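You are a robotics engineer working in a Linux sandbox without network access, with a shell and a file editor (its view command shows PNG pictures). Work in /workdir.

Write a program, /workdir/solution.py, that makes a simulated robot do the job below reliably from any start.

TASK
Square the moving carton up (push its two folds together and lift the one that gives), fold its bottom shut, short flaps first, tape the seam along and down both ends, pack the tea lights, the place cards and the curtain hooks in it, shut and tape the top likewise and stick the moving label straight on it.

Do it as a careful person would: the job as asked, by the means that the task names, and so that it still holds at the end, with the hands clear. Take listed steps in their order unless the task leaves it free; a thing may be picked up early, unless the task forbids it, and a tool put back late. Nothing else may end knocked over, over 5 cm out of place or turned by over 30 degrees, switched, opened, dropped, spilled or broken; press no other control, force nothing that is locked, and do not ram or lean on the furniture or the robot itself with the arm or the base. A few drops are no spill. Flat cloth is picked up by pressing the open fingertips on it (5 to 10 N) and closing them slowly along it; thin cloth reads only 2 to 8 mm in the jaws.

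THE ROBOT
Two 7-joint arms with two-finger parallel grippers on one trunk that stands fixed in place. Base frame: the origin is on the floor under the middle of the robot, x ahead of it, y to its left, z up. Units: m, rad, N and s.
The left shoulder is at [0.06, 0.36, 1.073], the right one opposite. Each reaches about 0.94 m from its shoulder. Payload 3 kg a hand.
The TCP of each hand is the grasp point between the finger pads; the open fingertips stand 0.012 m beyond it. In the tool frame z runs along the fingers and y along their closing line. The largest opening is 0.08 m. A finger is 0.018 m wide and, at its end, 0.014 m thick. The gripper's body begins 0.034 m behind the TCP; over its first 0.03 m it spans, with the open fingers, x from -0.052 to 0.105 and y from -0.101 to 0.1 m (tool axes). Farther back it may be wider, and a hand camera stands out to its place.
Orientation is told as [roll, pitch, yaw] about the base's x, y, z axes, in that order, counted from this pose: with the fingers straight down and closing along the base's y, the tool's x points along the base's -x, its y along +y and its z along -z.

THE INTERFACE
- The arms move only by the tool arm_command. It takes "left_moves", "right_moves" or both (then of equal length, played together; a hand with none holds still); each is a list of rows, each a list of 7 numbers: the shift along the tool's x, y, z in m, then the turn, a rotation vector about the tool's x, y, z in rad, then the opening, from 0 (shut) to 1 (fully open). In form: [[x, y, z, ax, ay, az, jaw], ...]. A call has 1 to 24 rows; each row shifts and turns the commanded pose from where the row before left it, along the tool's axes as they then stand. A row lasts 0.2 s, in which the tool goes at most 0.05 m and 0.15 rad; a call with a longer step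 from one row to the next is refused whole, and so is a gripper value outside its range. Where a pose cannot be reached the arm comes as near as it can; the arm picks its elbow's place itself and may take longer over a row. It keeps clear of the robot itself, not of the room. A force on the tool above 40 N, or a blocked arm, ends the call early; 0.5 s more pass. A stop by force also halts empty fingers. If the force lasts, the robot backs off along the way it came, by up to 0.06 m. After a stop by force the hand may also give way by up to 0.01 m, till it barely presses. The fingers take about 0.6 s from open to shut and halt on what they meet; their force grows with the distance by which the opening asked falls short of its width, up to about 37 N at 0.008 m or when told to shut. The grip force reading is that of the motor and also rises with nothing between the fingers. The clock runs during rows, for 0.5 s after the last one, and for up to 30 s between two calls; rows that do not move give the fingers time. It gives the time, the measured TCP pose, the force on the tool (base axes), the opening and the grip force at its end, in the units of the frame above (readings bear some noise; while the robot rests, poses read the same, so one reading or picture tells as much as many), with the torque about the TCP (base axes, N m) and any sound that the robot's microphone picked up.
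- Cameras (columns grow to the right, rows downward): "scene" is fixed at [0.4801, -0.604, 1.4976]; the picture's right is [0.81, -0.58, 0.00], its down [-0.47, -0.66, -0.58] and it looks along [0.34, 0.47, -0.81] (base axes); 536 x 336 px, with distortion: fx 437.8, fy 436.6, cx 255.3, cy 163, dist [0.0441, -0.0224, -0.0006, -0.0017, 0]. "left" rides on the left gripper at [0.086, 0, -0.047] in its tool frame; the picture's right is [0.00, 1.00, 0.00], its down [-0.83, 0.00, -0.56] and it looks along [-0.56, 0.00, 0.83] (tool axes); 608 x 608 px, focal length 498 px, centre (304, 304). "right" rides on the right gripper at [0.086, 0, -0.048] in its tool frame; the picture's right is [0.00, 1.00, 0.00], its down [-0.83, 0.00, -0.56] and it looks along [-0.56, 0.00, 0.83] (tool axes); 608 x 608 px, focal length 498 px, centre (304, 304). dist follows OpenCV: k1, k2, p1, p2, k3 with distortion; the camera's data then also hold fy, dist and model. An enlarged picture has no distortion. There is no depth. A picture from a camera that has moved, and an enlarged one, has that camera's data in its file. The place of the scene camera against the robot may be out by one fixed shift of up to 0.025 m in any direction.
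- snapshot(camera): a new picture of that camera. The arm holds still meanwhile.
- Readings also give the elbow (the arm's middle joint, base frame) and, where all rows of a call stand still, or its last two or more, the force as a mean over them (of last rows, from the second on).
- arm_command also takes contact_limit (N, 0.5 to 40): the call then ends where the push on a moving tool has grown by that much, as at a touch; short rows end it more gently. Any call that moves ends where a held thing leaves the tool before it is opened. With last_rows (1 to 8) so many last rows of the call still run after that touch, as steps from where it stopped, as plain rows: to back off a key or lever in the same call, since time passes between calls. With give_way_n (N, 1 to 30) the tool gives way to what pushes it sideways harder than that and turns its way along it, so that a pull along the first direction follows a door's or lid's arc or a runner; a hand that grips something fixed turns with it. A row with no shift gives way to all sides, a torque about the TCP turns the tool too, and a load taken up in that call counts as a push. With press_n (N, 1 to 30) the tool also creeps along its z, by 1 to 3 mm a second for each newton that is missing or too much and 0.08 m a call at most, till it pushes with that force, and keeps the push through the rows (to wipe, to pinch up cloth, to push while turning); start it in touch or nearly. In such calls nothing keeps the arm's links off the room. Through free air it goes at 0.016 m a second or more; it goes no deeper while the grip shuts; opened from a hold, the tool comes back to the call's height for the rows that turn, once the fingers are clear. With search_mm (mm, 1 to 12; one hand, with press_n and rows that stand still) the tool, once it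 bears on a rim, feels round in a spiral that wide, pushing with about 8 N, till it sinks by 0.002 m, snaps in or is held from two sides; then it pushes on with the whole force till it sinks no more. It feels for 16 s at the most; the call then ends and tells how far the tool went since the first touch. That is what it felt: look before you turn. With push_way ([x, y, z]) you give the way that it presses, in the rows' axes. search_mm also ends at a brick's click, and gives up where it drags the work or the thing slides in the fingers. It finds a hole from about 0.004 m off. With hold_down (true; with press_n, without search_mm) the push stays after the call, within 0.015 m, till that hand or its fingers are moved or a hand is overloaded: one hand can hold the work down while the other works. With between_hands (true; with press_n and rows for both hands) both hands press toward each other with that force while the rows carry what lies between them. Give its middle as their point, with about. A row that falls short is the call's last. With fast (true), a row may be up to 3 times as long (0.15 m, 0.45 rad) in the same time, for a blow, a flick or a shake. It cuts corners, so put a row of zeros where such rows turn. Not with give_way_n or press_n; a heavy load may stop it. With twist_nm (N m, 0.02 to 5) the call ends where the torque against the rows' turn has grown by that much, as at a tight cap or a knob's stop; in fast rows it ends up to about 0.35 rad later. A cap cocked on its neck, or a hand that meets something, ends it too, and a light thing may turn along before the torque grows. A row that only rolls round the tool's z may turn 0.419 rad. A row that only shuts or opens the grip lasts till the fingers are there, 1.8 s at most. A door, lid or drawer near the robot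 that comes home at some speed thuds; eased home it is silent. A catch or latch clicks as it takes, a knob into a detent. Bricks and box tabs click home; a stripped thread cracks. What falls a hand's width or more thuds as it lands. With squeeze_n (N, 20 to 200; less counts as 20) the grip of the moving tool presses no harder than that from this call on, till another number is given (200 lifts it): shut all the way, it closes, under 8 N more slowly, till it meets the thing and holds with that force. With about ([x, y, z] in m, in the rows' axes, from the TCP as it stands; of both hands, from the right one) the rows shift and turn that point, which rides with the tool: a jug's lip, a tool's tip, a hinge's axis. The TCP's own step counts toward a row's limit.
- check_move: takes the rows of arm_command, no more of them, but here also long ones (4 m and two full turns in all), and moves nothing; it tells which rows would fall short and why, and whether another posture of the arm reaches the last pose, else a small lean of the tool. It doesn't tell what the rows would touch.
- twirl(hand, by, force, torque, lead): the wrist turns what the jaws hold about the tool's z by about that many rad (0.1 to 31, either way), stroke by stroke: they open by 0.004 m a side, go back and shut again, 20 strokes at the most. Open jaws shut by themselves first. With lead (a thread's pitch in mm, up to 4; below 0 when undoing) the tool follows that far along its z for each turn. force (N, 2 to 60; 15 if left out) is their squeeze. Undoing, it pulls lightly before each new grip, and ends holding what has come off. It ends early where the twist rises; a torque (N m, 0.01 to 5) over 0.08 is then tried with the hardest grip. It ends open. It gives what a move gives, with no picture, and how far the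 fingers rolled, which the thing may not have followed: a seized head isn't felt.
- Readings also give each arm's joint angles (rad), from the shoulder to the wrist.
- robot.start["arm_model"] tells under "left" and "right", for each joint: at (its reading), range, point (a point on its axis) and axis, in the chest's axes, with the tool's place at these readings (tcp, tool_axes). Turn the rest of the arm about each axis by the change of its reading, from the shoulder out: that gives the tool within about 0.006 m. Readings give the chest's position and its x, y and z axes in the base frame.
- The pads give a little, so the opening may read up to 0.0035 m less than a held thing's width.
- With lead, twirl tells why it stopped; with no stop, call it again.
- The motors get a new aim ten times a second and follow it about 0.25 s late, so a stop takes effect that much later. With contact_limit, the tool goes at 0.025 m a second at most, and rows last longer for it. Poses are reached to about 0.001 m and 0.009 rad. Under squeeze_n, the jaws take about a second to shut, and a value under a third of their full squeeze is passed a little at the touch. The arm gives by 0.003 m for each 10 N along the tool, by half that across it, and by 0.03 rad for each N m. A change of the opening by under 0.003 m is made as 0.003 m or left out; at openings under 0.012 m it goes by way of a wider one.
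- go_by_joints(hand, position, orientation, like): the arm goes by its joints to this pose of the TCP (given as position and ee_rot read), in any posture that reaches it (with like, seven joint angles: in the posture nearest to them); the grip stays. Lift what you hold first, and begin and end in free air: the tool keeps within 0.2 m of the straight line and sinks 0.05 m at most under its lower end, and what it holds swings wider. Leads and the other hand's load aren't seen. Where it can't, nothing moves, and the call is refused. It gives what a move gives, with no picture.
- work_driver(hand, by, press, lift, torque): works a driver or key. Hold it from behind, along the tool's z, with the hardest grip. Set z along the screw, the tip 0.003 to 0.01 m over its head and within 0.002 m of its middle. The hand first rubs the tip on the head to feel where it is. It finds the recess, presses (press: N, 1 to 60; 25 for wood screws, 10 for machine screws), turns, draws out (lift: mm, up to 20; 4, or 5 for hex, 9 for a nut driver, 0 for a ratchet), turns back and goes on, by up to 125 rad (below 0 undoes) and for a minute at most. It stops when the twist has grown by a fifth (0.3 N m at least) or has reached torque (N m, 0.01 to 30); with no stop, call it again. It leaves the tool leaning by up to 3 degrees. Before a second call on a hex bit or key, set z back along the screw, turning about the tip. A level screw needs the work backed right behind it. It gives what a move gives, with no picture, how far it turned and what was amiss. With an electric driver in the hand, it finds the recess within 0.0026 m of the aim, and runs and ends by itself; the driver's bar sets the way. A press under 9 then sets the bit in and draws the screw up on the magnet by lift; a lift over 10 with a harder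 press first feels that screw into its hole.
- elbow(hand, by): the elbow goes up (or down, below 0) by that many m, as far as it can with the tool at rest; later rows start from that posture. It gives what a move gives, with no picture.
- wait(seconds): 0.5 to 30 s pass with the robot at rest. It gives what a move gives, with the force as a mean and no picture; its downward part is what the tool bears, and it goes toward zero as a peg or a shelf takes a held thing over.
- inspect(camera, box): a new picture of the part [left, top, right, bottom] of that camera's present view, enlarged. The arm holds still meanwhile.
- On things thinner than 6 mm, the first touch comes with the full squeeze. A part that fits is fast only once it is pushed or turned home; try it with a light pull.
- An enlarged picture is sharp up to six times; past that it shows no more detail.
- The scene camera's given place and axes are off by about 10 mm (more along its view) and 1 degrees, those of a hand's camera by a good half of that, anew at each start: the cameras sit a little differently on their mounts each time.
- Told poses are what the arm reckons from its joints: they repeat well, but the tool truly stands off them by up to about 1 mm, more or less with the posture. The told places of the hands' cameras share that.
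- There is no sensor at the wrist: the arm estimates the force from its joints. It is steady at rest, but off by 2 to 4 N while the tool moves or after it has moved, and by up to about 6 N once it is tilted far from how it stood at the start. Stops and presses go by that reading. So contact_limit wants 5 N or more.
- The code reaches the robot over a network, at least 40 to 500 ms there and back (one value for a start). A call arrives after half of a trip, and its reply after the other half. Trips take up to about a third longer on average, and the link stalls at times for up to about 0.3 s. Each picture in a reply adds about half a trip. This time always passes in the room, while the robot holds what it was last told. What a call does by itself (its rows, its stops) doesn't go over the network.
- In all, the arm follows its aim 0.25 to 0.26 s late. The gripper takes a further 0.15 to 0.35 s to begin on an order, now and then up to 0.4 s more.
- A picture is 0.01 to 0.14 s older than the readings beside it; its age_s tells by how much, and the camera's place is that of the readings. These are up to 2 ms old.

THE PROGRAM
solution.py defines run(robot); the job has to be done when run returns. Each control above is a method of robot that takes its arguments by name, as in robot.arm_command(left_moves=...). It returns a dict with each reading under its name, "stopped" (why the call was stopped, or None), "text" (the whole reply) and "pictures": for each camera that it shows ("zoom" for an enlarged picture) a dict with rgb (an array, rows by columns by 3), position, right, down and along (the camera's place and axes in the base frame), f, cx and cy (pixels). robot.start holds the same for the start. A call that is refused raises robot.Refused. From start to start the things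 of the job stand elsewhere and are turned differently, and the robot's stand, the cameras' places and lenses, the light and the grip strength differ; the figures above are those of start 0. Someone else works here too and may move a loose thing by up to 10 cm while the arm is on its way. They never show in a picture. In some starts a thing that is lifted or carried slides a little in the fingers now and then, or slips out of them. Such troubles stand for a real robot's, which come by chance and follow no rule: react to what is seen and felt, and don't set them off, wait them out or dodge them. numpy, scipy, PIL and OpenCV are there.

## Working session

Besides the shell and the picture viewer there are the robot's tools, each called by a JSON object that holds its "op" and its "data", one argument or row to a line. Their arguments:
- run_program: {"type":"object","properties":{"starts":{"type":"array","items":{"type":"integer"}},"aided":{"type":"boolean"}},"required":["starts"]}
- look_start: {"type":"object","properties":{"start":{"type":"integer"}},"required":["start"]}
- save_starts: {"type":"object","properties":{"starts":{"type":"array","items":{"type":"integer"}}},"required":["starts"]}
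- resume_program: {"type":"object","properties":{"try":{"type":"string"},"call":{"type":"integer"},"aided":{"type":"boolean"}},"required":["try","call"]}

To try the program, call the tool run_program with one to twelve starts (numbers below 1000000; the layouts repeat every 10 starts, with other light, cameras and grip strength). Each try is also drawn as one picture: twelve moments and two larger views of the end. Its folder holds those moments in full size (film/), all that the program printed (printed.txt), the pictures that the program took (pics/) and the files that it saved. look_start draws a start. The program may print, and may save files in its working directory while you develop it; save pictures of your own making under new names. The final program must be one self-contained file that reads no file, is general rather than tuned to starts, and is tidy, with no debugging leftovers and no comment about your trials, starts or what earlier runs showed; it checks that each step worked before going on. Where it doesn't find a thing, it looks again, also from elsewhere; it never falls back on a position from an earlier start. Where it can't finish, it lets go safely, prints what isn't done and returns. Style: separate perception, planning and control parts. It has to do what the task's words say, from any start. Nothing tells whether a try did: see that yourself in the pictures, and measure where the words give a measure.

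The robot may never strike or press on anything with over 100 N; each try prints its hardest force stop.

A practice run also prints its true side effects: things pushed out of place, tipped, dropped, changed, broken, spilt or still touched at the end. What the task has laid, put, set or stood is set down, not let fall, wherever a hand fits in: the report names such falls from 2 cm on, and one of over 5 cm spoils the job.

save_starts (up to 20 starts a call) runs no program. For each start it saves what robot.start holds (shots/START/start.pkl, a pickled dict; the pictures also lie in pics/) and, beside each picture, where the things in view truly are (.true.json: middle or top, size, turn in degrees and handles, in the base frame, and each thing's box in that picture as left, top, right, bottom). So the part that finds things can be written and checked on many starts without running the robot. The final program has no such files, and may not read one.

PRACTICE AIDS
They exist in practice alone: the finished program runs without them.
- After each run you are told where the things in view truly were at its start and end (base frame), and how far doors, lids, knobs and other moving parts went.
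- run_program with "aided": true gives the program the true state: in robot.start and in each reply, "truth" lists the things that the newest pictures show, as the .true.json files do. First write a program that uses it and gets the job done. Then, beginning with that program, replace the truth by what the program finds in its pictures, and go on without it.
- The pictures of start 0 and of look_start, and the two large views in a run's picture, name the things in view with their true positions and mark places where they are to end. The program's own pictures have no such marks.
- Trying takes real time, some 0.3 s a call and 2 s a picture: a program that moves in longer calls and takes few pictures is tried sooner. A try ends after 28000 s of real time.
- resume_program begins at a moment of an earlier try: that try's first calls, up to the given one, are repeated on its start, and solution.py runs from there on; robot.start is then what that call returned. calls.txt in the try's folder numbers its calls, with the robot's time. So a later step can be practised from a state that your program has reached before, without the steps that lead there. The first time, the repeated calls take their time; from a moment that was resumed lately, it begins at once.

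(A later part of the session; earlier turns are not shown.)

```bash
cd /workdir; ls runs | tail -20; ls runs/124_start146 runs/124_start146/pics | head -100; cat runs/124_start146/printed.txt; cat /tmp/survey.txt | tail -60
```

```text
122_start130
122_start131
123_start132
123_start133
123_start134
123_start135
123_start136
123_start137
123_start138
123_start139
124_start140
124_start141
124_start142
124_start143
124_start144
124_start145
124_start146
124_start147
f104
f109
runs/124_start146:
calls.txt
film
film.png
pics
printed.txt
solution.py

runs/124_start146/pics:
000_left.json
000_left.png
000_right.json
000_right.png
000_scene.json
000_scene.png
002_left.json
002_left.png
003_right.json
003_right.png
005_left.json
005_left.png
006_right.json
006_right.png
009_left.json
009_left.png
010_right.json
010_right.png
012_left.json
012_left.png
013_right.json
013_right.png
016_left.json
016_left.png
017_right.json
017_right.png
019_left.json
019_left.png
020_right.json
020_right.png
024_left.json
024_left.png
025_right.json
025_right.png
029_right.json
029_right.png
043_right.json
043_right.png
047_left.json
047_left.png
048_right.json
048_right.png
059_left.json
059_left.png
060_right.json
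060_right.png
069_left.json
069_left.png
070_right.json
070_right.png
076_left.json
076_left.png
077_right.json
077_right.png
098_left.json
098_left.png
099_right.json
099_right.png
108_left.json
108_left.png
109_right.json
109_right.png
117_left.json
117_left.png
118_right.json
118_right.png
126_left.json
126_left.png
127_right.json
127_right.png
135_left.json
135_left.png
136_right.json
136_right.png
140_left.json
140_left.png
149_left.json
149_left.png
150_right.json
150_right.png
158_left.json
158_left.png
159_right.json
159_right.png
172_left.json
172_left.png
173_right.json
173_right.png
177_right.json
177_right.png
188_left.json
Could not pack the curtain hooks: the fingers missed the curtain hooks
Could not pack the curtain hooks: the hands cannot get at the curtain hooks
Could not pack the curtain hooks: the hands cannot get at the curtain hooks
Could not pack the curtain hooks: the hands cannot get at the curtain hooks
Could not pack the curtain hooks: the hands cannot get at the curtain hooks
Could not pack the curtain hooks: the hands cannot get at the curtain hooks
Not done: pack the curtain hooks; fold the far short top flap; fold the near short top flap; catch the short top flaps under a long one; fold the long top flaps; tape the top; put the tape gun back; stick the label on
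113_start100 0.78/0.80 0.91/0.96 0.82/1.00 0.85/1.00 0.85/1.00 0.89/1.00 0.87/1.00 | 0.87/0.80 0.90/0.98 0.83/1.00 0.86/1.00 0.86/1.00 0.90/1.00 0.88/1.00
113_start101 0.45/0.80 0.80/0.88 0.70/0.97 0.63/1.00 0.71/0.95 0.83/1.00 0.80/0.98 | 0.79/0.78 0.81/0.91 0.75/0.97 0.79/1.00 0.83/1.00 0.88/1.00 0.86/1.00
113_start102 0.68/0.78 0.86/0.92 0.78/1.00 0.77/1.00 0.79/1.00 0.89/1.00 0.85/1.00 | 0.85/0.82 0.89/0.97 0.76/1.00 0.81/1.00 0.83/1.00 0.91/1.00 0.87/1.00
113_start103 0.69/0.81 0.82/0.95 0.69/1.00 0.74/1.00 0.80/1.00 0.86/1.00 0.85/1.00 | 0.83/0.80 0.88/0.91 0.63/1.00 0.81/1.00 0.84/1.00 0.89/1.00 0.87/1.00
113_start104 0.73/0.79 0.74/1.00 0.74/0.95 0.81/1.00 0.70/1.00 0.87/1.00 0.83/0.88 | 0.84/0.85 0.90/1.00 0.75/1.00 0.85/1.00 0.84/1.00 0.86/1.00 0.89/0.88
113_start105 0.72/0.80 0.84/1.00 0.75/0.96 0.82/1.00 0.85/0.98 0.88/1.00 0.85/0.96 | 0.83/0.81 0.88/1.00 0.78/0.96 0.82/1.00 0.86/1.00 0.88/1.00 0.87/0.98
113_start106 0.76/0.72 0.78/1.00 0.78/0.94 0.79/1.00 0.84/1.00 0.86/1.00 0.88/0.88 | 0.84/0.76 0.79/1.00 0.78/0.92 0.80/1.00 0.84/1.00 0.87/1.00 0.87/0.88
113_start107 0.77/0.80 0.87/0.88 0.78/1.00 0.83/1.00 0.84/1.00 0.91/1.00 0.88/1.00 | 0.85/0.83 0.88/0.88 0.81/1.00 0.84/1.00 0.84/0.98 0.91/1.00 0.88/1.00
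117_start108 0.73/0.77 0.89/0.98 0.79/0.97 0.74/1.00 0.85/1.00 0.91/1.00 0.88/1.00 | 0.85/0.78 0.90/0.98 0.78/0.89 0.82/1.00 0.85/1.00 0.91/1.00 0.88/1.00
117_start109 0.67/0.74 0.84/0.96 0.72/1.00 0.79/1.00 0.82/1.00 0.88/1.00 0.85/0.98 | 0.82/0.76 0.82/0.98 0.76/0.98 0.80/1.00 0.84/1.00 0.89/1.00 0.87/1.00
117_start110 0.79/0.80 0.91/0.95 0.80/0.98 0.82/1.00 0.86/1.00 0.89/1.00 0.88/1.00 | 0.87/0.81 0.90/0.96 0.79/0.98 0.83/1.00 0.86/1.00 0.90/1.00 0.88/1.00
117_start111 0.76/0.75 0.84/0.98 0.76/0.98 0.79/1.00 0.84/1.00 0.87/1.00 0.87/1.00 | 0.83/0.79 0.85/0.98 0.78/0.96 0.79/1.00 0.84/1.00 0.88/1.00 0.87/1.00
117_start112 0.64/0.77 0.76/0.97 0.75/1.00 0.77/1.00 0.78/1.00 0.84/1.00 0.82/0.96 | 0.78/0.80 0.78/0.98 0.76/1.00 0.79/1.00 0.80/1.00 0.86/1.00 0.81/1.00
117_start113 0.71/0.82 0.90/0.96 0.77/1.00 0.74/1.00 0.85/1.00 0.89/1.00 0.88/1.00 | 0.83/0.83 0.85/1.00 0.74/1.00 0.80/1.00 0.85/1.00 0.89/1.00 0.88/1.00
117_start114 0.78/0.81 0.88/0.89 0.77/1.00 0.82/1.00 0.84/1.00 0.91/1.00 0.89/1.00 | 0.84/0.87 0.91/0.89 0.79/1.00 0.83/1.00 0.85/1.00 0.90/1.00 0.89/1.00
117_start115 0.73/0.80 0.86/1.00 0.76/0.98 0.72/1.00 0.87/1.00 0.88/1.00 0.88/1.00 | 0.84/0.81 0.88/1.00 0.80/1.00 0.85/1.00 0.87/0.98 0.90/1.00 0.87/1.00
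121_start116 0.75/0.82 0.87/0.86 0.73/0.98 0.77/1.00 0.84/1.00 0.89/1.00 0.87/0.68 | 0.85/0.82 0.87/0.82 0.74/0.98 0.77/1.00 0.84/1.00 0.89/1.00 0.86/0.70
121_start117 0.72/0.80 0.88/0.96 0.70/1.00 0.74/1.00 0.82/1.00 0.88/1.00 0.84/1.00 | 0.82/0.85 0.87/0.99 0.75/1.00 0.80/1.00 0.82/1.00 0.87/1.00 0.86/1.00
121_start118 0.66/0.76 0.75/0.98 0.74/1.00 0.80/1.00 0.79/1.00 0.85/1.00 0.83/1.00 | 0.80/0.78 0.75/1.00 0.75/1.00 0.79/1.00 0.80/1.00 0.88/1.00 0.85/1.00
121_start119 0.72/0.75 0.83/0.98 0.77/1.00 0.82/1.00 0.84/1.00 0.87/1.00 0.86/1.00 | 0.83/0.76 0.80/0.98 0.80/1.00 0.82/1.00 0.84/1.00 0.87/1.00 0.87/1.00
121_start120 0.75/0.79 0.79/0.98 0.80/1.00 0.78/1.00 0.85/1.00 0.89/1.00 0.88/1.00 | 0.85/0.80 0.85/0.98 0.83/1.00 0.83/1.00 0.85/1.00 0.88/1.00 0.87/1.00
121_start121 0.78/0.79 0.88/0.93 0.78/1.00 0.84/1.00 0.83/0.96 0.86/1.00 0.87/0.98 | 0.86/0.81 0.88/0.93 0.84/1.00 0.85/1.00 0.85/0.98 0.88/1.00 0.88/1.00
121_start122 0.66/0.75 0.78/0.94 0.79/0.92 0.84/1.00 0.79/0.98 0.87/1.00 0.81/0.96 | 0.84/0.80 0.90/0.94 0.80/0.92 0.85/1.00 0.85/1.00 0.92/1.00 0.88/1.00
121_start123 0.75/0.79 0.88/0.98 0.72/1.00 0.81/1.00 0.84/1.00 0.89/1.00 0.87/0.98 | 0.83/0.80 0.87/0.98 0.74/1.00 0.81/1.00 0.82/1.00 0.89/1.00 0.87/1.00
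122_start124 0.71/0.76 0.74/1.00 0.77/1.00 0.83/1.00 0.74/0.89 0.86/1.00 0.82/1.00 | 0.83/0.82 0.84/1.00 0.78/1.00 0.82/1.00 0.83/0.99 0.90/1.00 0.88/1.00
122_start125 0.63/0.79 0.68/1.00 0.68/0.98 0.64/1.00 0.78/1.00 0.80/1.00 0.82/0.89 | 0.83/0.77 0.79/1.00 0.73/1.00 0.79/1.00 0.86/1.00 0.85/1.00 0.86/0.89
122_start126 0.62/0.77 0.67/0.96 0.68/0.98 0.62/1.00 0.82/1.00 0.86/1.00 0.85/1.00 | 0.85/0.76 0.86/0.96 0.77/1.00 0.76/1.00 0.83/1.00 0.88/1.00 0.85/1.00
122_start127 0.74/0.80 0.88/1.00 0.75/1.00 0.81/1.00 0.79/1.00 0.90/1.00 0.87/1.00 | 0.84/0.83 0.87/0.98 0.75/1.00 0.82/1.00 0.80/1.00 0.90/1.00 0.87/1.00
122_start128 0.72/0.75 0.79/1.00 0.78/0.97 0.81/1.00 0.81/1.00 0.90/1.00 0.85/1.00 | 0.83/0.80 0.77/1.00 0.76/0.97 0.83/1.00 0.81/1.00 0.87/1.00 0.84/1.00
122_start129 0.72/0.76 0.80/0.91 0.81/0.94 0.82/1.00 0.81/1.00 0.88/1.00 0.86/1.00 | 0.81/0.78 0.81/0.91 0.81/0.94 0.83/1.00 0.82/1.00 0.84/1.00 0.85/1.00
122_start130 0.74/0.81 0.89/0.91 0.80/1.00 0.84/1.00 0.85/0.98 0.88/1.00 0.87/1.00 | 0.86/0.80 0.91/0.96 0.82/1.00 0.85/1.00 0.87/1.00 0.90/1.00 0.87/1.00
122_start131 0.76/0.73 0.86/1.00 0.79/0.98 0.82/1.00 0.84/1.00 0.87/1.00 0.87/1.00 | 0.84/0.76 0.85/1.00 0.81/0.98 0.83/1.00 0.84/1.00 0.86/1.00 0.87/1.00
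123_start132 0.70/0.80 0.87/0.85 0.75/1.00 0.80/1.00 0.80/1.00 0.90/1.00 0.84/1.00 | 0.83/0.83 0.86/0.89 0.76/1.00 0.81/1.00 0.82/1.00 0.90/1.00 0.85/1.00
123_start133 0.58/0.82 0.80/0.95 0.74/1.00 0.80/1.00 0.78/1.00 0.86/1.00 0.83/1.00 | 0.82/0.83 0.82/0.96 0.78/1.00 0.81/1.00 0.82/1.00 0.86/1.00 0.86/1.00
123_start134 0.76/0.81 0.91/0.90 0.78/1.00 0.81/1.00 0.83/1.00 0.92/1.00 0.89/1.00 | 0.84/0.87 0.92/0.91 0.78/1.00 0.82/1.00 0.85/1.00 0.92/1.00 0.89/1.00
123_start135 0.78/0.79 0.91/1.00 0.82/1.00 0.86/1.00 0.87/0.98 0.89/1.00 0.87/1.00 | 0.86/0.82 0.91/0.98 0.82/1.00 0.86/1.00 0.87/1.00 0.90/1.00 0.88/1.00
123_start136 0.62/0.74 0.84/1.00 0.72/0.98 0.68/1.00 0.80/0.96 0.84/1.00 0.84/0.98 | 0.82/0.76 0.83/1.00 0.77/1.00 0.78/1.00 0.84/1.00 0.87/1.00 0.86/1.00
123_start137 0.68/0.80 0.82/0.82 0.75/1.00 0.77/1.00 0.79/1.00 0.87/1.00 0.84/1.00 | 0.81/0.83 0.81/0.80 0.73/1.00 0.79/1.00 0.79/1.00 0.89/1.00 0.85/1.00
123_start138 0.67/0.74 0.81/0.97 0.73/1.00 0.73/1.00 0.77/1.00 0.90/1.00 0.85/1.00 | 0.84/0.77 0.88/0.92 0.69/0.94 0.76/1.00 0.83/1.00 0.90/1.00 0.86/1.00
123_start139 0.75/0.79 0.90/0.97 0.81/1.00 0.81/1.00 0.86/1.00 0.86/1.00 0.88/1.00 | 0.87/0.81 0.89/1.00 0.79/1.00 0.82/1.00 0.86/1.00 0.88/1.00 0.88/1.00
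```

```bash
cd /workdir; cat dev/src/2_planning.py
```

```text
# ---------------------------------------------------------------------------
# Planning
# ---------------------------------------------------------------------------

TABLE_BOX = box_from(np.eye(4), (0, 2), (-1, 1), (0, TABLE))


def down(camera_side):
    """The tool with its fingertips at the origin, pointing down."""
    return pointing(-Z, camera_side) @ shift(z=-TIP)


def fingertips(face, x, y, height, lean=0.0, camera_side=Y):
    """The fingertips at a point over a face, the wrist leaning toward the face's +y."""
    return face @ shift(x, y, height) @ rx(-lean) @ down(camera_side)


def raised(pose, height):
    return shift(z=height) @ pose


def viewpoint(target, azimuth, pitch, distance):
    """The tool pose from which the hand's camera looks at a target."""
    camera = frame(target) @ rz(azimuth) @ ry(pitch) @ shift(-distance) @ ry(90) @ rz(90)
    return camera @ inv(CAMERA)


def reach_margin(hand, pose):
    """By how much the arm could stretch further at a pose."""
    wrist = apply(pose, (0, 0, -0.21)) - SHOULDER[hand]
    along = wrist @ pose[:3, 2]
    return 0.719 - np.hypot(along, norm(wrist - along * pose[:3, 2]) - 0.088)


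def vantage(hand, target, azimuth, pitch):
    """A viewpoint on the hand's own side, drawn back as far as the arm needs."""
    poses = [viewpoint(target, -azimuth * SIDE[hand], pitch, distance) for distance in span(0.5, 0.7, 0.02)]
    return max(poses, key=lambda pose: min(reach_margin(hand, pose), 0.04))


def points_down(pose):
    return pose[2, 2] < -0.7


def wrist_angle(hand, pose):
    """How far the arm must turn a hand that points down; the two arms mirror each other."""
    back = SHOULDER[hand] - place(pose)
    return (SIDE[hand] * (heading(pose) - np.degrees(np.arctan2(back[1], back[0]))) + 195) % 360 - 195


def wrist_can_turn(hand, pose):
    return -172 < wrist_angle(hand, pose) < 150


def turning_way(hand, start, goal):
    """Waypoints for a hand that points down, turning the way that its last joint allows."""
    turn = wrap(heading(goal) - heading(start))
    turn += 360 * round((SIDE[hand] * (wrist_angle(hand, goal) - wrist_angle(hand, start)) - turn) / 360)
    unturned = slid(goal, (0, 0, -turn))
    return [slid(between(start, unturned, share), (0, 0, turn * share)) for share in (1 / 3, 2 / 3)] + [goal]


def skin(boxes, step=0.012):
    """Points on the surfaces of boxes."""
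    points = []
    for box in boxes:
        half = np.array(box.size) / 2
        grid = np.stack(np.meshgrid(*(span(-h, h, step) for h in half)), axis=-1).reshape(-1, 3)
        points.append(apply(box.pose, grid[(np.abs(grid) > half - 1e-6).any(axis=1)]))
    return np.vstack(points)


def clearance(points, obstacles):
    middle = points.mean(axis=0)
    radius = norm(points - middle, axis=1).max()
    near = [box for box in obstacles if box.distance(middle) < radius + 0.05]
    return min([0.05] + [box.distance(points).min() for box in near])


def best_of(candidates, cost, margins):
    """The candidate whose cost plus shortfall of margins is least; margins come cheapest first."""
    best, least = None, np.inf
    for candidate in sorted(candidates, key=cost):
        total = cost(candidate)
        if total >= least:
            break
        for margin in margins(candidate):
            total += 1000 * min(margin, 0) ** 2 - min(margin, 0)
            if total >= least:
                break
        else:
            best, least = candidate, total
    return best


HAND = skin(hand_boxes(np.eye(4), 0.048))
SHEET = skin([box_from(np.eye(4), (-STANDING, STANDING), (-FLAT_WIDTH / 2, FLAT_WIDTH / 2), (0.004, 0.004))])
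FOOTPRINT = skin([box_from(np.eye(4), (-0.185, 0.185), (-0.085, 0.085), (0.004, 0.004)),
                  box_from(np.eye(4), (-0.15, 0.15), (-0.14, 0.14), (0.004, 0.004))], 0.02)


# -- squaring up

SQUEEZED, PINCHED, FIRM, RELEASED = 0.364, 0.347, 0.009, 0.273
OVERFOLD, ROLLING_HEIGHT = 135, 0.245

# Arguments of rocking_grip: the folds are pushed well past square, since the carton springs back.
OPENING_STATIONS = ((45, 0, 9, 15, 0.012), (50, 0.5, 15, 25, 0.01), (55, 1, 28, 35, 0.009),
                    (66, 1, 40, 45, 0.008, -0.008), (85, 1, 50, 50, 0.003, -0.02), (95, 1, 60, 60, 0.002, -0.02),
                    (105, 1, 88, 88, 0.002, -0.02, 0.004), (105, 1, 88, 88, 0.002, -0.02, 0.009),
                    (120, 1, 88, 88, 0.002, -0.02, 0.009), (OVERFOLD, 1, 88, 88, 0, -0.02, 0.009),
                    (OVERFOLD, 1, 88, 88, FIRM, -0.02, 0.009))


def fold_grip(middle, length, rise, left_lean, right_lean, roll=0.0):
    """Both hands, each with an edge of its fingertips on one of the carton's two folds."""
    half = np.array([0, cos(rise), -sin(rise)]) * length / 2
    return {'left': middle @ ry(roll) @ frame(half) @ rx(-left_lean) @ down(Y) @ shift(FINGER),
            'right': middle @ frame(-half) @ ry(0.69 * roll) @ rx(right_lean) @ down(Y) @ shift(-FINGER)}


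def flat_grip(flat, width, lift=0.0, height=0.0):
    """The hands at the folds of the flat carton, the right one lifted."""
    left, right = 0.0036 + height, 0.0078 + height + lift
    rise = np.degrees(np.arctan2(right - left, width))
    return fold_grip(flat @ shift(z=(left + right) / 2), np.hypot(width, right - left), rise, 9, 12)


def diagonal(corner):
    """The distance between the two folds at this angle between the walls."""
    return np.hypot(LENGTH + WIDTH * cos(corner), WIDTH * sin(corner))


def rocking_grip(flat, corner, share, left_lean, right_lean, squeeze, aside=0.0, height=0.0):
    """The hands at the folds of the opening carton, which rocks over its lowest corner.

    The share tells how far the line between the folds has come level.
    """
    foot = np.array([0, PINCHED / 2 - LENGTH + aside, 0.0036 + 0.002 * share + height])
    tilt = share * np.degrees(np.arcsin(WIDTH * sin(corner) / diagonal(corner)))
    left = foot + LENGTH * np.array([0, cos(tilt), sin(tilt)])
    right = foot + WIDTH * np.array([0, -cos(corner - tilt), sin(corner - tilt)])
    rise = np.degrees(np.arcsin((right[2] - left[2]) / diagonal(corner)))
    return fold_grip(flat @ frame((left + right) / 2), diagonal(corner) - squeeze, rise, left_lean, right_lean)


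def level_grip(spot, height, length, roll=90):
    """Both hands level at the folds; at a roll of 90 degrees the carton stands on its flaps."""
    return fold_grip(spot @ shift(z=height), length, 0, 88, 88, roll)


def flat_margins(flat, scene):
    """How well the hands can open the flat carton where it lies, the gun being out of the way."""
    obstacles = scene.obstacles(without='gun')
    grips = [flat_grip(flat, width) for width in (FLAT_WIDTH + 0.011, PINCHED)]
    inside = flat[0, 3] - scene.table_edge
    yield min(inside - 0.035, 0.15 * (inside - 0.06))
    yield 0.001 * (8 - heading(flat))  # turned farther, it brings the left wrist close to its limits
    yield from (0.1 * (grips[0][side][0, 3] - scene.table_edge - 0.05) for side in HANDS)
    yield from (reach_margin(side, grips[1][side]) - 0.018 for side in HANDS)
    yield reach_margin('right', rocking_grip(flat, *OPENING_STATIONS[6])['right']) - 0.012
    yield clearance(apply(flat, SHEET), obstacles) - 0.012
    yield from (clearance(apply(grip[side], HAND), obstacles) - 0.016 for grip in grips for side in HANDS)


def plan_flat_place(flat, scene):
    """Where near its present place the flat carton can be opened; it turns only as it travels."""
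    def moved(change):
        return shift(*change[:2]) @ flat @ rz(change[2])

    changes = [change for change in itertools.product(span(-0.18, 0.06, 0.01), span(-0.1, 0.14, 0.01), span(-25, 25, 5))
               if 0.003 * abs(change[2]) <= np.hypot(*change[:2])]
    return moved(best_of(changes, lambda change: 0.03 * np.hypot(*change[:2]) + 2e-4 * abs(change[2]),
                         lambda change: flat_margins(moved(change), scene)))


def plan_standing_spot(work, scene):
    """Where the carton is set down with both hands level at its folds."""
    obstacles = scene.obstacles(without='gun')

    def spot(change):
        return shift(*change[:2]) @ frame(place(work)) @ rz(change[2])

    def margins(change):
        grips = [level_grip(spot(change), STANDING, length) for length in (diagonal(OVERFOLD), RELEASED + 0.01)]
        yield spot(change)[0, 3] - scene.table_edge - 0.07
        yield from (reach_margin(side, grip[side]) - 0.015 for side in HANDS for grip in grips)
        yield clearance(apply(spot(change), FOOTPRINT), obstacles) - 0.015
        yield from (clearance(apply(grip[side], HAND), obstacles) - 0.025 for side in HANDS for grip in grips)

    changes = itertools.product(span(-0.04, 0.04, 0.02), span(-0.16, 0.1, 0.01), span(-10, 20, 5))
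    return spot(best_of(changes, lambda c: 0.02 * np.hypot(*c[:2]) + 1e-4 * abs(c[2]), margins))


def plan_gun_place(scene, flats, spot, work):
    """Where the gun leaves room for the carton and for the right hand beside it."""
    grips = [flat_grip(flats[-1], FLAT_WIDTH + 0.02), level_grip(spot, STANDING, RELEASED + 0.01),
             *(wall_grip(work, roll, 0, 0.03, True) for roll in (90, 135, 180))]
    points = np.vstack([apply(spot, FOOTPRINT), *(apply(flat, SHEET) for flat in flats),
                        *(apply(grip['right'], HAND) for grip in grips)])

    def margins(change):
        gun = shift(*change) @ scene.gun
        yield apply(gun, (*ROLL_CENTRE, 0))[0] - scene.table_edge - 0.12
        yield from (reach_margin('right', raised(gun @ GUN_GRIP, height)) - 0.025 for height in (0, 0.2))
        yield clearance(points, gun_boxes(gun)) - 0.018

    changes = itertools.product(span(-0.06, 0, 0.02), span(-0.18, 0, 0.01))
    return shift(*best_of(changes, lambda change: 0.02 * np.hypot(*change), margins)) @ scene.gun


# -- flaps

def crease_path(carton, flap):
    """Shut fingertips that ride on a short flap's free edge and fold it in; they also pin the carton."""
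    hinge = carton.wall(flap)[0] @ shift(z=SHORT_HINGE)
    axes = frame(axes=carton.pose[:3, :3]) @ rx(25) @ down(Y)

    def at(angle, radius=FLAP - 0.0045):
        return frame(apply(hinge, (0, radius * sin(angle), radius * cos(angle) + 0.004 * sin(angle) + 0.004))) @ axes

    arc = [at(angle) for angle in span(carton.upper[flap], 100, 5)]
    above = raised(arc[0], carton.face[2, 3] + 0.15 - arc[0][2, 3])
    return [above, raised(arc[0], 0.012)], arc


def short_flap_hold(face, height=-0.001):
    """The open right hand on the free edges of both short flaps."""
    return fingertips(face, 0, -0.004, height, -27)


def long_flap_push(face, hand, angle):
    """A nearly level hand on the outside of the long flap on its side."""
    radius = np.interp(angle, (0, 45, 60, 75), (0.074, 0.055, 0.052, 0.048))
    across = WIDTH / 2 + 0.001 - radius * sin(angle) + 0.002 * cos(angle)
    height = 0.002 + radius * cos(angle) + 0.010 * sin(angle)
    return fingertips(face, 0, SIDE[hand] * across, height, SIDE[hand] * np.interp(angle, (60, 88), (80, 70)))


def long_flap_press(face, angle, off=0.0):
    """The left hand's fingertips flat on the outside of the left long flap."""
    lean = max(90 - angle, 15)
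    off += PLY / 2 + FINGER * sin(lean + angle - 90)
    return fingertips(face, -0.045, WIDTH / 2 - 0.062 * sin(angle) + off * cos(angle),
                      LONG_HINGE - FACE + 0.062 * cos(angle) + off * sin(angle), lean)


def beside_long_flap(face, hand):
    """The way of a hand from above to the outside of its long flap."""
    upright = long_flap_push(face, hand, 0)
    return [shift(0, SIDE[hand] * 0.05, 0.12) @ upright, shift(y=SIDE[hand] * 0.05) @ upright]


def long_flap_hold(face, angle, extra=0.0):
    """The left hand and its jaw across the seam at the near end, a finger on each long flap."""
    pose = face @ shift(-0.075, 0, 0.008 + 0.067 * cos(angle) + extra) @ ry(-25) @ down(-X)
    return pose, min(1.0, (WIDTH + 0.002 - 0.134 * sin(angle)) / OPENING)


def side_hold(face, height):
    """The left hand on the left long flap, beside the path of the tape gun."""
    return fingertips(face, -0.02, 0.06, height + 0.003, 23)


def splay_grip(face, across, height):
    return {hand: fingertips(face, -0.015, SIDE[hand] * across, height, SIDE[hand] * 20, SIDE[hand] * Y)
            for hand in HANDS}


# -- taping

# Grips on the gun's handle. The first is that for taping: its lean lets the tail bear on the hand if the gun droops.
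GUN_GRIPS = [shift(*GRIP_SPOT) @ shift(y=-back) @ rx(lean) @ pointing(-Z, -Y) @ rz(turn)
             for back in (0, 0.025) for lean in (12, 0) for turn in (0, 180)]
GUN_GRIP = GUN_GRIPS[0]

# Grips on the tail of a gun that lies upside down.
TAIL_GRIPS = [shift(GRIP_SPOT[0], HANDLE[1][0] + 0.018) @ pointing(Z, side * Y) for side in (1, -1)]
HANGING = 0.33


def laying_over(gun, grip):
    """The way of a hand from which the gun hangs by its tail: it swings through and comes to lie on its other side."""
    def tail(ahead, height, lean):
        return gun @ shift(0, ahead, height) @ frame(place(grip)) @ rx(lean) @ frame(axes=grip[:3, :3]) @ ry(180)

    swing = [tail(0.08, HANGING, 0), tail(0.08, HANGING, -35), tail(0.2, HANGING, 35)]
    return swing, [tail(0.2 * (1 - cos(share)), HANGING * sin(share), 35 * sin(share)) for share in span(90, 0, 10)]


def plan_tipping(gun, obstacles):
    """The way of a hand that takes an upright gun by its roll and leans it over, if possible toward its plate."""
    hub = frame(place(gun @ HUB)) @ rz(heading(gun @ rz(90)))
    plate_side = -np.sign(gun[:3, 2] @ hub[:3, 1])

    def way(choice):
        side, turn, lean = choice
        edge = hub @ shift(0, side * 0.025, TABLE - hub[2, 3])
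        grip = hub @ ry(lean) @ rz(turn) @ shift(z=ROLL_RADIUS - 0.02) @ down(X)
        return [edge @ rx(-side * tilt) @ inv(edge) @ grip for tilt in (0, 15, 30, 45)]

    def margins(choice):
        first, *_, last = way(choice)
        yield from (0 if wrist_can_turn('right', pose) else -1 for pose in (first, last))
        yield clearance(apply(first, HAND), gun_boxes(gun)[:2]) - 0.008
        for pose in (first, first @ shift(z=-0.15), last, last @ shift(z=-0.15)):
            yield reach_margin('right', pose) - 0.015
            yield clearance(apply(pose, HAND), [TABLE_BOX, *obstacles]) - 0.015

    choices = itertools.product((1, -1), (0, 180), span(-45, 45, 5))
    return way(best_of(choices, lambda choice: 0.01 * (choice[0] != plate_side) + 1e-4 * abs(choice[2]), margins))


def plan_gun_drag(gun, goal, obstacles):
    """The fingertips on top of the gun's roll, and the shift that brings the gun's middle toward a place."""
    way = (place(goal) - apply(gun, GUN_MIDDLE)) * (1, 1, 0)
    change = frame(way * min(1, 0.15 / norm(way)))

    def press(choice):
        return shift(*place(gun @ HUB)[:2], GUN_HEIGHT + 0.034) @ rz(choice[0]) @ ry(choice[1]) @ down(X)

    def margins(choice):
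        poses = [raised(pose, height) for pose in (press(choice), change @ press(choice)) for height in (0, 0.07, 0.15)]
        yield from (0 if wrist_can_turn('right', pose) else -1 for pose in poses)
        yield from (reach_margin('right', pose) - 0.015 for pose in poses)
        yield from (clearance(apply(pose, HAND), obstacles) - 0.015 for pose in poses)

    choices = itertools.product(span(-180, 170, 10), span(-20, 20, 10))
    return press(best_of(choices, lambda choice: 1e-4 * abs(choice[1]) + 1e-6 * abs(choice[0]), margins)), change


def can_take_gun(gun, grip, obstacles=()):
    """Whether the right hand gets at the gun with a grip, and can lift it."""
    poses = [raised(gun @ grip, height) for height in span(0, 0.2, 0.05)]
    return (wrist_can_turn('right', poses[0]) and min(reach_margin('right', pose) for pose in poses) > 0.008
            and min(clearance(apply(pose, HAND), [*obstacles, *gun_boxes(gun)]) for pose in poses) > 0.004)


def gun_at(face, x, height, slant):
    """The gun over the seam, its roller at (x, height), the handle slanting up toward the robot."""
    return face @ shift(x, 0, height) @ ry(slant) @ frame(axes=np.column_stack([-Z, X, -Y]))


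END = (LENGTH + PLY) / 2 + ROLLER_RADIUS
TOP = CLOSED - FACE + ROLLER_RADIUS
LEG = -0.045
UPRIGHT, LOW = 86, 28

# Stations of the roller: x, height and slant. Where they lie in the carton, the give of arm and grip presses the
# tape on. A weak grip lets the gun pry the jaws open. Two more figures allow for that: a twist of the hand against
# the gun, and how far the handle creeps out of the jaws meanwhile.
TAPE_APPROACH = [(END + 0.012, 0.04, UPRIGHT), (END + 0.008, LEG, UPRIGHT)]
TAPE_TOUCH = [(END - 0.014, LEG, UPRIGHT)]
TAPE_PARTING = [(-END + 0.011, LEG, LOW), (-END - 0.012, LEG, 35), (-END - 0.028, LEG + 0.01, 40),
                (-END - 0.028, 0.08, 40)]


def weakness(grip_force):
    return np.interp(grip_force, (20, 32), (1, 0))


def pry(gap):
    """By how many degrees the gun's handle stands askew in jaws that show this gap."""
    return np.interp(gap, (0.0222, 0.0268, 0.030, 0.0357), (0, 13, 20, 30))


def far_strokes(weak):
    """Hard onto the far end, up that wall, and over its edge."""
    return ([(END - 0.014, LEG, 85, 4 * weak), (END - 0.014, LEG, 85, 22 * weak, 0.004 * weak)],
            [(END - 0.018, 0, 78, 22 * weak, 0.005 * weak)],
            [(END - 0.022, TOP - 0.005, 76, 16 * weak, 0.003 * weak),
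             (END - 0.045, TOP - 0.008, 76, 6 * weak, 0.003 * weak),
             (0.03, TOP - 0.008, 76, 0, 0.003 * weak)])


def seam_strokes(weak):
    """Along the seam, and over the near edge."""
    creep = 0.003 * weak
    return [*([(x, TOP - 0.008, slant, 0, creep)] for x, slant in ((-0.015, 76), (-0.06, 76), (-0.108, 66))),
            [(-END - 0.008, TOP - 0.007, 52, 0, creep), (-END - 0.008, -0.008, 34, 0, creep)]]


def near_stroke(weak):
    """Onto the near end and down that wall."""
    twist, creep = -18 * weak, 0.004 * weak
    return [(-END + 0.011, -0.008, LOW, 0, creep), (-END + 0.011, -0.008, LOW, twist, creep),
            (-END + 0.011, LEG + 0.008 * weak, LOW, twist, creep)]


# -- turning over

TIGHT = -0.006  # the gap at which the hands hold the carton by its walls


def rolled(ground, roll, clear=0.0):
    """The carton rolled away from the robot over a place; at roll 0 its open flaps are down."""
    height = (LENGTH + PLY) / 2 * sin(roll) + max(STANDING * cos(roll), -CLOSED * cos(roll))
    return ground @ shift(z=height + clear) @ ry(roll)


def wall_grip(ground, roll, clear, gap, second=False):
    """Both hands level against the long walls, for the first or the second quarter turn."""
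    spot = apply(rolled(ground, roll, clear), (-0.05, 0, -0.036 if second else 0.022))
    spin = roll - (180 if second else 45)
    lean = 13 * cos(spin)
    across = (WIDTH + PLY) / 2 + gap + FINGER * abs(sin(lean))
    return {hand: frame(spot, ground[:3, :3]) @ ry(spin) @ shift(y=side * across) @ rx(side * lean)
            @ pointing(-side * Y, Z) @ shift(z=-TIP) for hand, side in SIDE.items()}


# -- packing and labelling

PACK_LEAN, PACK_DEPTH = 15, 0.014

# The hands, turns, leans, tilts and offsets to choose from for a grasp.
STOWING_GRASPS = ['right'], (0, 180), [PACK_LEAN], [0], (0, -0.012, 0.012)
ALL_GRASPS = HANDS, (0, 180), (-35, -25, -15, 0, 15, 25, 35), span(-21, 21, 7), span(-0.022, 0.022, 0.011)
LABEL_PLACE = shift(y=0.04)  # the middle of the left long flap
LABEL_LAYING = (0.006, 0.085), (-0.02, 0.064), (-0.033, 0.032), (-0.038, 0.02)


def in_carton(face, x, height, tilt=0.0, y=0.0):
    """The right hand inside the carton, the fingertips this far over its floor."""
    return face @ shift(x, y, height - FACE - SHORT_HINGE + PLY / 2) @ ry(tilt) @ rx(PACK_LEAN) @ down(Y)


def stow_path(carton, size, under=None):
    """The way of a held pack into the carton: to the near end, or onto a pile of some height in the middle."""
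    rest = size[2] - PACK_DEPTH
    if under is None:
        stations = [(0, 0.093, 0), (-0.02, 0.063, 15), (-0.045, 0.048, 32), (-0.047, rest + 0.008, 32)]
    else:
        stations = [(0.002, 0.1, 0), (0.002, under + rest, 0)]
    hand, boxes = skin(hand_boxes(np.eye(4), 0.06)), carton.boxes()
    long_sides = boxes[2:4] + boxes[6:8]

    def room(y):
        return min(0.008, clearance(apply(in_carton(carton.face, *stations[-1], y), hand), long_sides)) - 0.01 * abs(y)

    y = max(span(-0.02, 0.01, 0.002), key=room)
    return [in_carton(carton.face, *station, y) for station in [(0, 0.22, 0), *stations]]


def carrying_way(grasp, entry, carton):
    """The way of a pack to above the carton; as far as the arm reaches, it keeps back from the table's edge."""
    def kept_back(pose):
        room = max(0.07 - apply(inv(carton.pose), place(pose))[0], 0)
        poses = [frame(inward * carton.pose[:3, 0]) @ pose for inward in span(room, 0, 0.01)]
        return max(poses, key=lambda pose: min(reach_margin('right', pose), 0.025))

    above = raised(grasp, entry[2, 3] - grasp[2, 3])
    return [raised(grasp, 0.04), *map(kept_back, [above, *turning_way('right', above, entry)[:-1]]), entry]


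def pack_grasp(pack, turn, lean, tilt=0.0, offset=0.0):
    """A grasp across a pack's width, the wrist leaning away from the camera."""
    top = pack.pose @ rz(turn) @ shift(offset, 0, pack.size[2] / 2 - PACK_DEPTH)
    return top @ rx(tilt) @ ry(-lean) @ down(X)


def plan_grasp(choices, pack, obstacles, room=0.003):
    """The hand and the pose for the plainest grasp of a pack that is within reach and has room, or None."""
    points = skin(hand_boxes(np.eye(4), pack.size[1] + 0.02))

    def margins(choice):
        hand, pose = choice[0], pack_grasp(pack, *choice[1:])
        yield 0 if wrist_can_turn(hand, pose) else -1
        yield min(reach_margin(hand, pose), reach_margin(hand, raised(pose, 0.18))) - 0.015
        for height in span(0, 0.12, 0.03):
            yield clearance(apply(raised(pose, height), points), obstacles + [TABLE_BOX]) - 0.008

    def cost(choice):
        hand, turn, lean, tilt, offset = choice
        return (1e-3 * (hand == 'right') + 1e-6 * abs(wrap(heading(pack.pose) + turn - 90))
                + 2e-5 * abs(lean) + 1e-5 * tilt ** 2 + 0.03 * abs(offset))

    best = best_of(itertools.product(*choices), cost, margins)
    return (best[0], pack_grasp(pack, *best[1:])) if min(margins(best)) + 0.008 > room else None


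def plan_relay(hand, pack, grasp, board, obstacles):
    """A free place on the board where a pack can be put so that the right hand gets at it."""
    held = inv(pack.pose) @ grasp
    points = skin(hand_boxes(np.eye(4), pack.size[1] + 0.02))

    def placed(spot):
        pose = board.pose @ shift(spot[0], spot[1], (BOARD_SIZE[2] + pack.size[2]) / 2) @ rz(spot[2])
        return Box(pose, pack.size)

    def margins(spot):
        box = placed(spot)
        grasps = (hand, box.pose @ held), ('right', pack_grasp(box, 0 if spot[2] > 0 else 180, PACK_LEAN))
        yield from (0 if wrist_can_turn(*grasp) else -1 for grasp in grasps)
        yield from (reach_margin(side, raised(pose, height)) - 0.022 for side, pose in grasps for height in (0, 0.18))
        yield clearance(skin([box]), obstacles) - 0.015
        for (_, pose), height in itertools.product(grasps, span(0, 0.12, 0.04)):
            yield clearance(apply(raised(pose, height), points), obstacles) - 0.014

    def cost(spot):
        return 0.005 * (abs(spot[0] + 0.115) + spot[1] + 1) + 2e-4 * (abs(spot[2]) != 90)

    spots = itertools.product(span(-0.145, -0.025, 0.01), span(-0.095, 0.045, 0.01), (90, -90, 60, -120))
    return placed(best_of(spots, cost, margins))


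def label_grip(surface, x, height, lean=40):
    """The left hand at the near end of a label, one finger over it and one under it."""
    return surface @ shift(x, 0, height) @ ry(-lean) @ down(Y)


def label_dab(surface, x, height):
    """The right hand's fingertips across a label."""
    return surface @ shift(x, 0, height + 0.003) @ rz(15) @ ry(17) @ down(X)


def plan_work_place(scene):
    """The place on the table where both arms can do every step on the carton."""
    obstacles, hand = scene.obstacles(without='gun'), skin(hand_boxes(np.eye(4), 0.04))
    body = skin([box_from(np.eye(4), (-0.13, 0.13), (-0.085, 0.085), (0.0, 0.05))], 0.02)
    bottom, top = (shift(z=height + FACE) for height in (STANDING, CLOSED))
    grips = [wall_grip(np.eye(4), roll, 0, 0.012, second) for roll, second in
             ((0, False), (90, False), (90, True), (135, True), (180, True))]
    poses = {'left': [long_flap_hold(top, 90)[0], side_hold(top, 0), long_flap_press(top, 90),
                      splay_grip(top, 0.055, 0.06)['left'], label_grip(top @ LABEL_PLACE, 0.006, 0.09),
                      *(grip['left'] for grip in grips)],
             'right': [gun_at(top, END + 0.012, LEG, UPRIGHT) @ GUN_GRIP, in_carton(top, -0.047, 0.037, 32),
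                       gun_at(bottom, END + 0.012, 0.04, UPRIGHT) @ GUN_GRIP]}

    def ground(spot):
        return shift(*spot[:2], TABLE) @ rz(spot[2])

    def margins(spot):
        yield spot[0] - 0.085 - scene.table_edge
        reaches = [reach_margin(side, ground(spot) @ pose) for side in HANDS for pose in poses[side]]
        yield from (min(reach - 0.018, 0.25 * (reach - 0.045)) for reach in reaches)
        yield 2 * (clearance(apply(ground(spot), body), obstacles) - 0.045)
        for grip in grips[2:]:
            yield from (2 * (clearance(apply(ground(spot) @ grip[side], hand), obstacles) - 0.01) for side in HANDS)

    spots = itertools.product(span(0.62, 0.74, 0.01), span(-0.4, -0.1, 0.01), span(-15, 10, 2.5))
    return ground(best_of(spots, lambda spot: 0.01 * np.hypot(spot[0] - 0.67, spot[1] + 0.22) + 2e-5 * abs(spot[2]),
                          margins))
```

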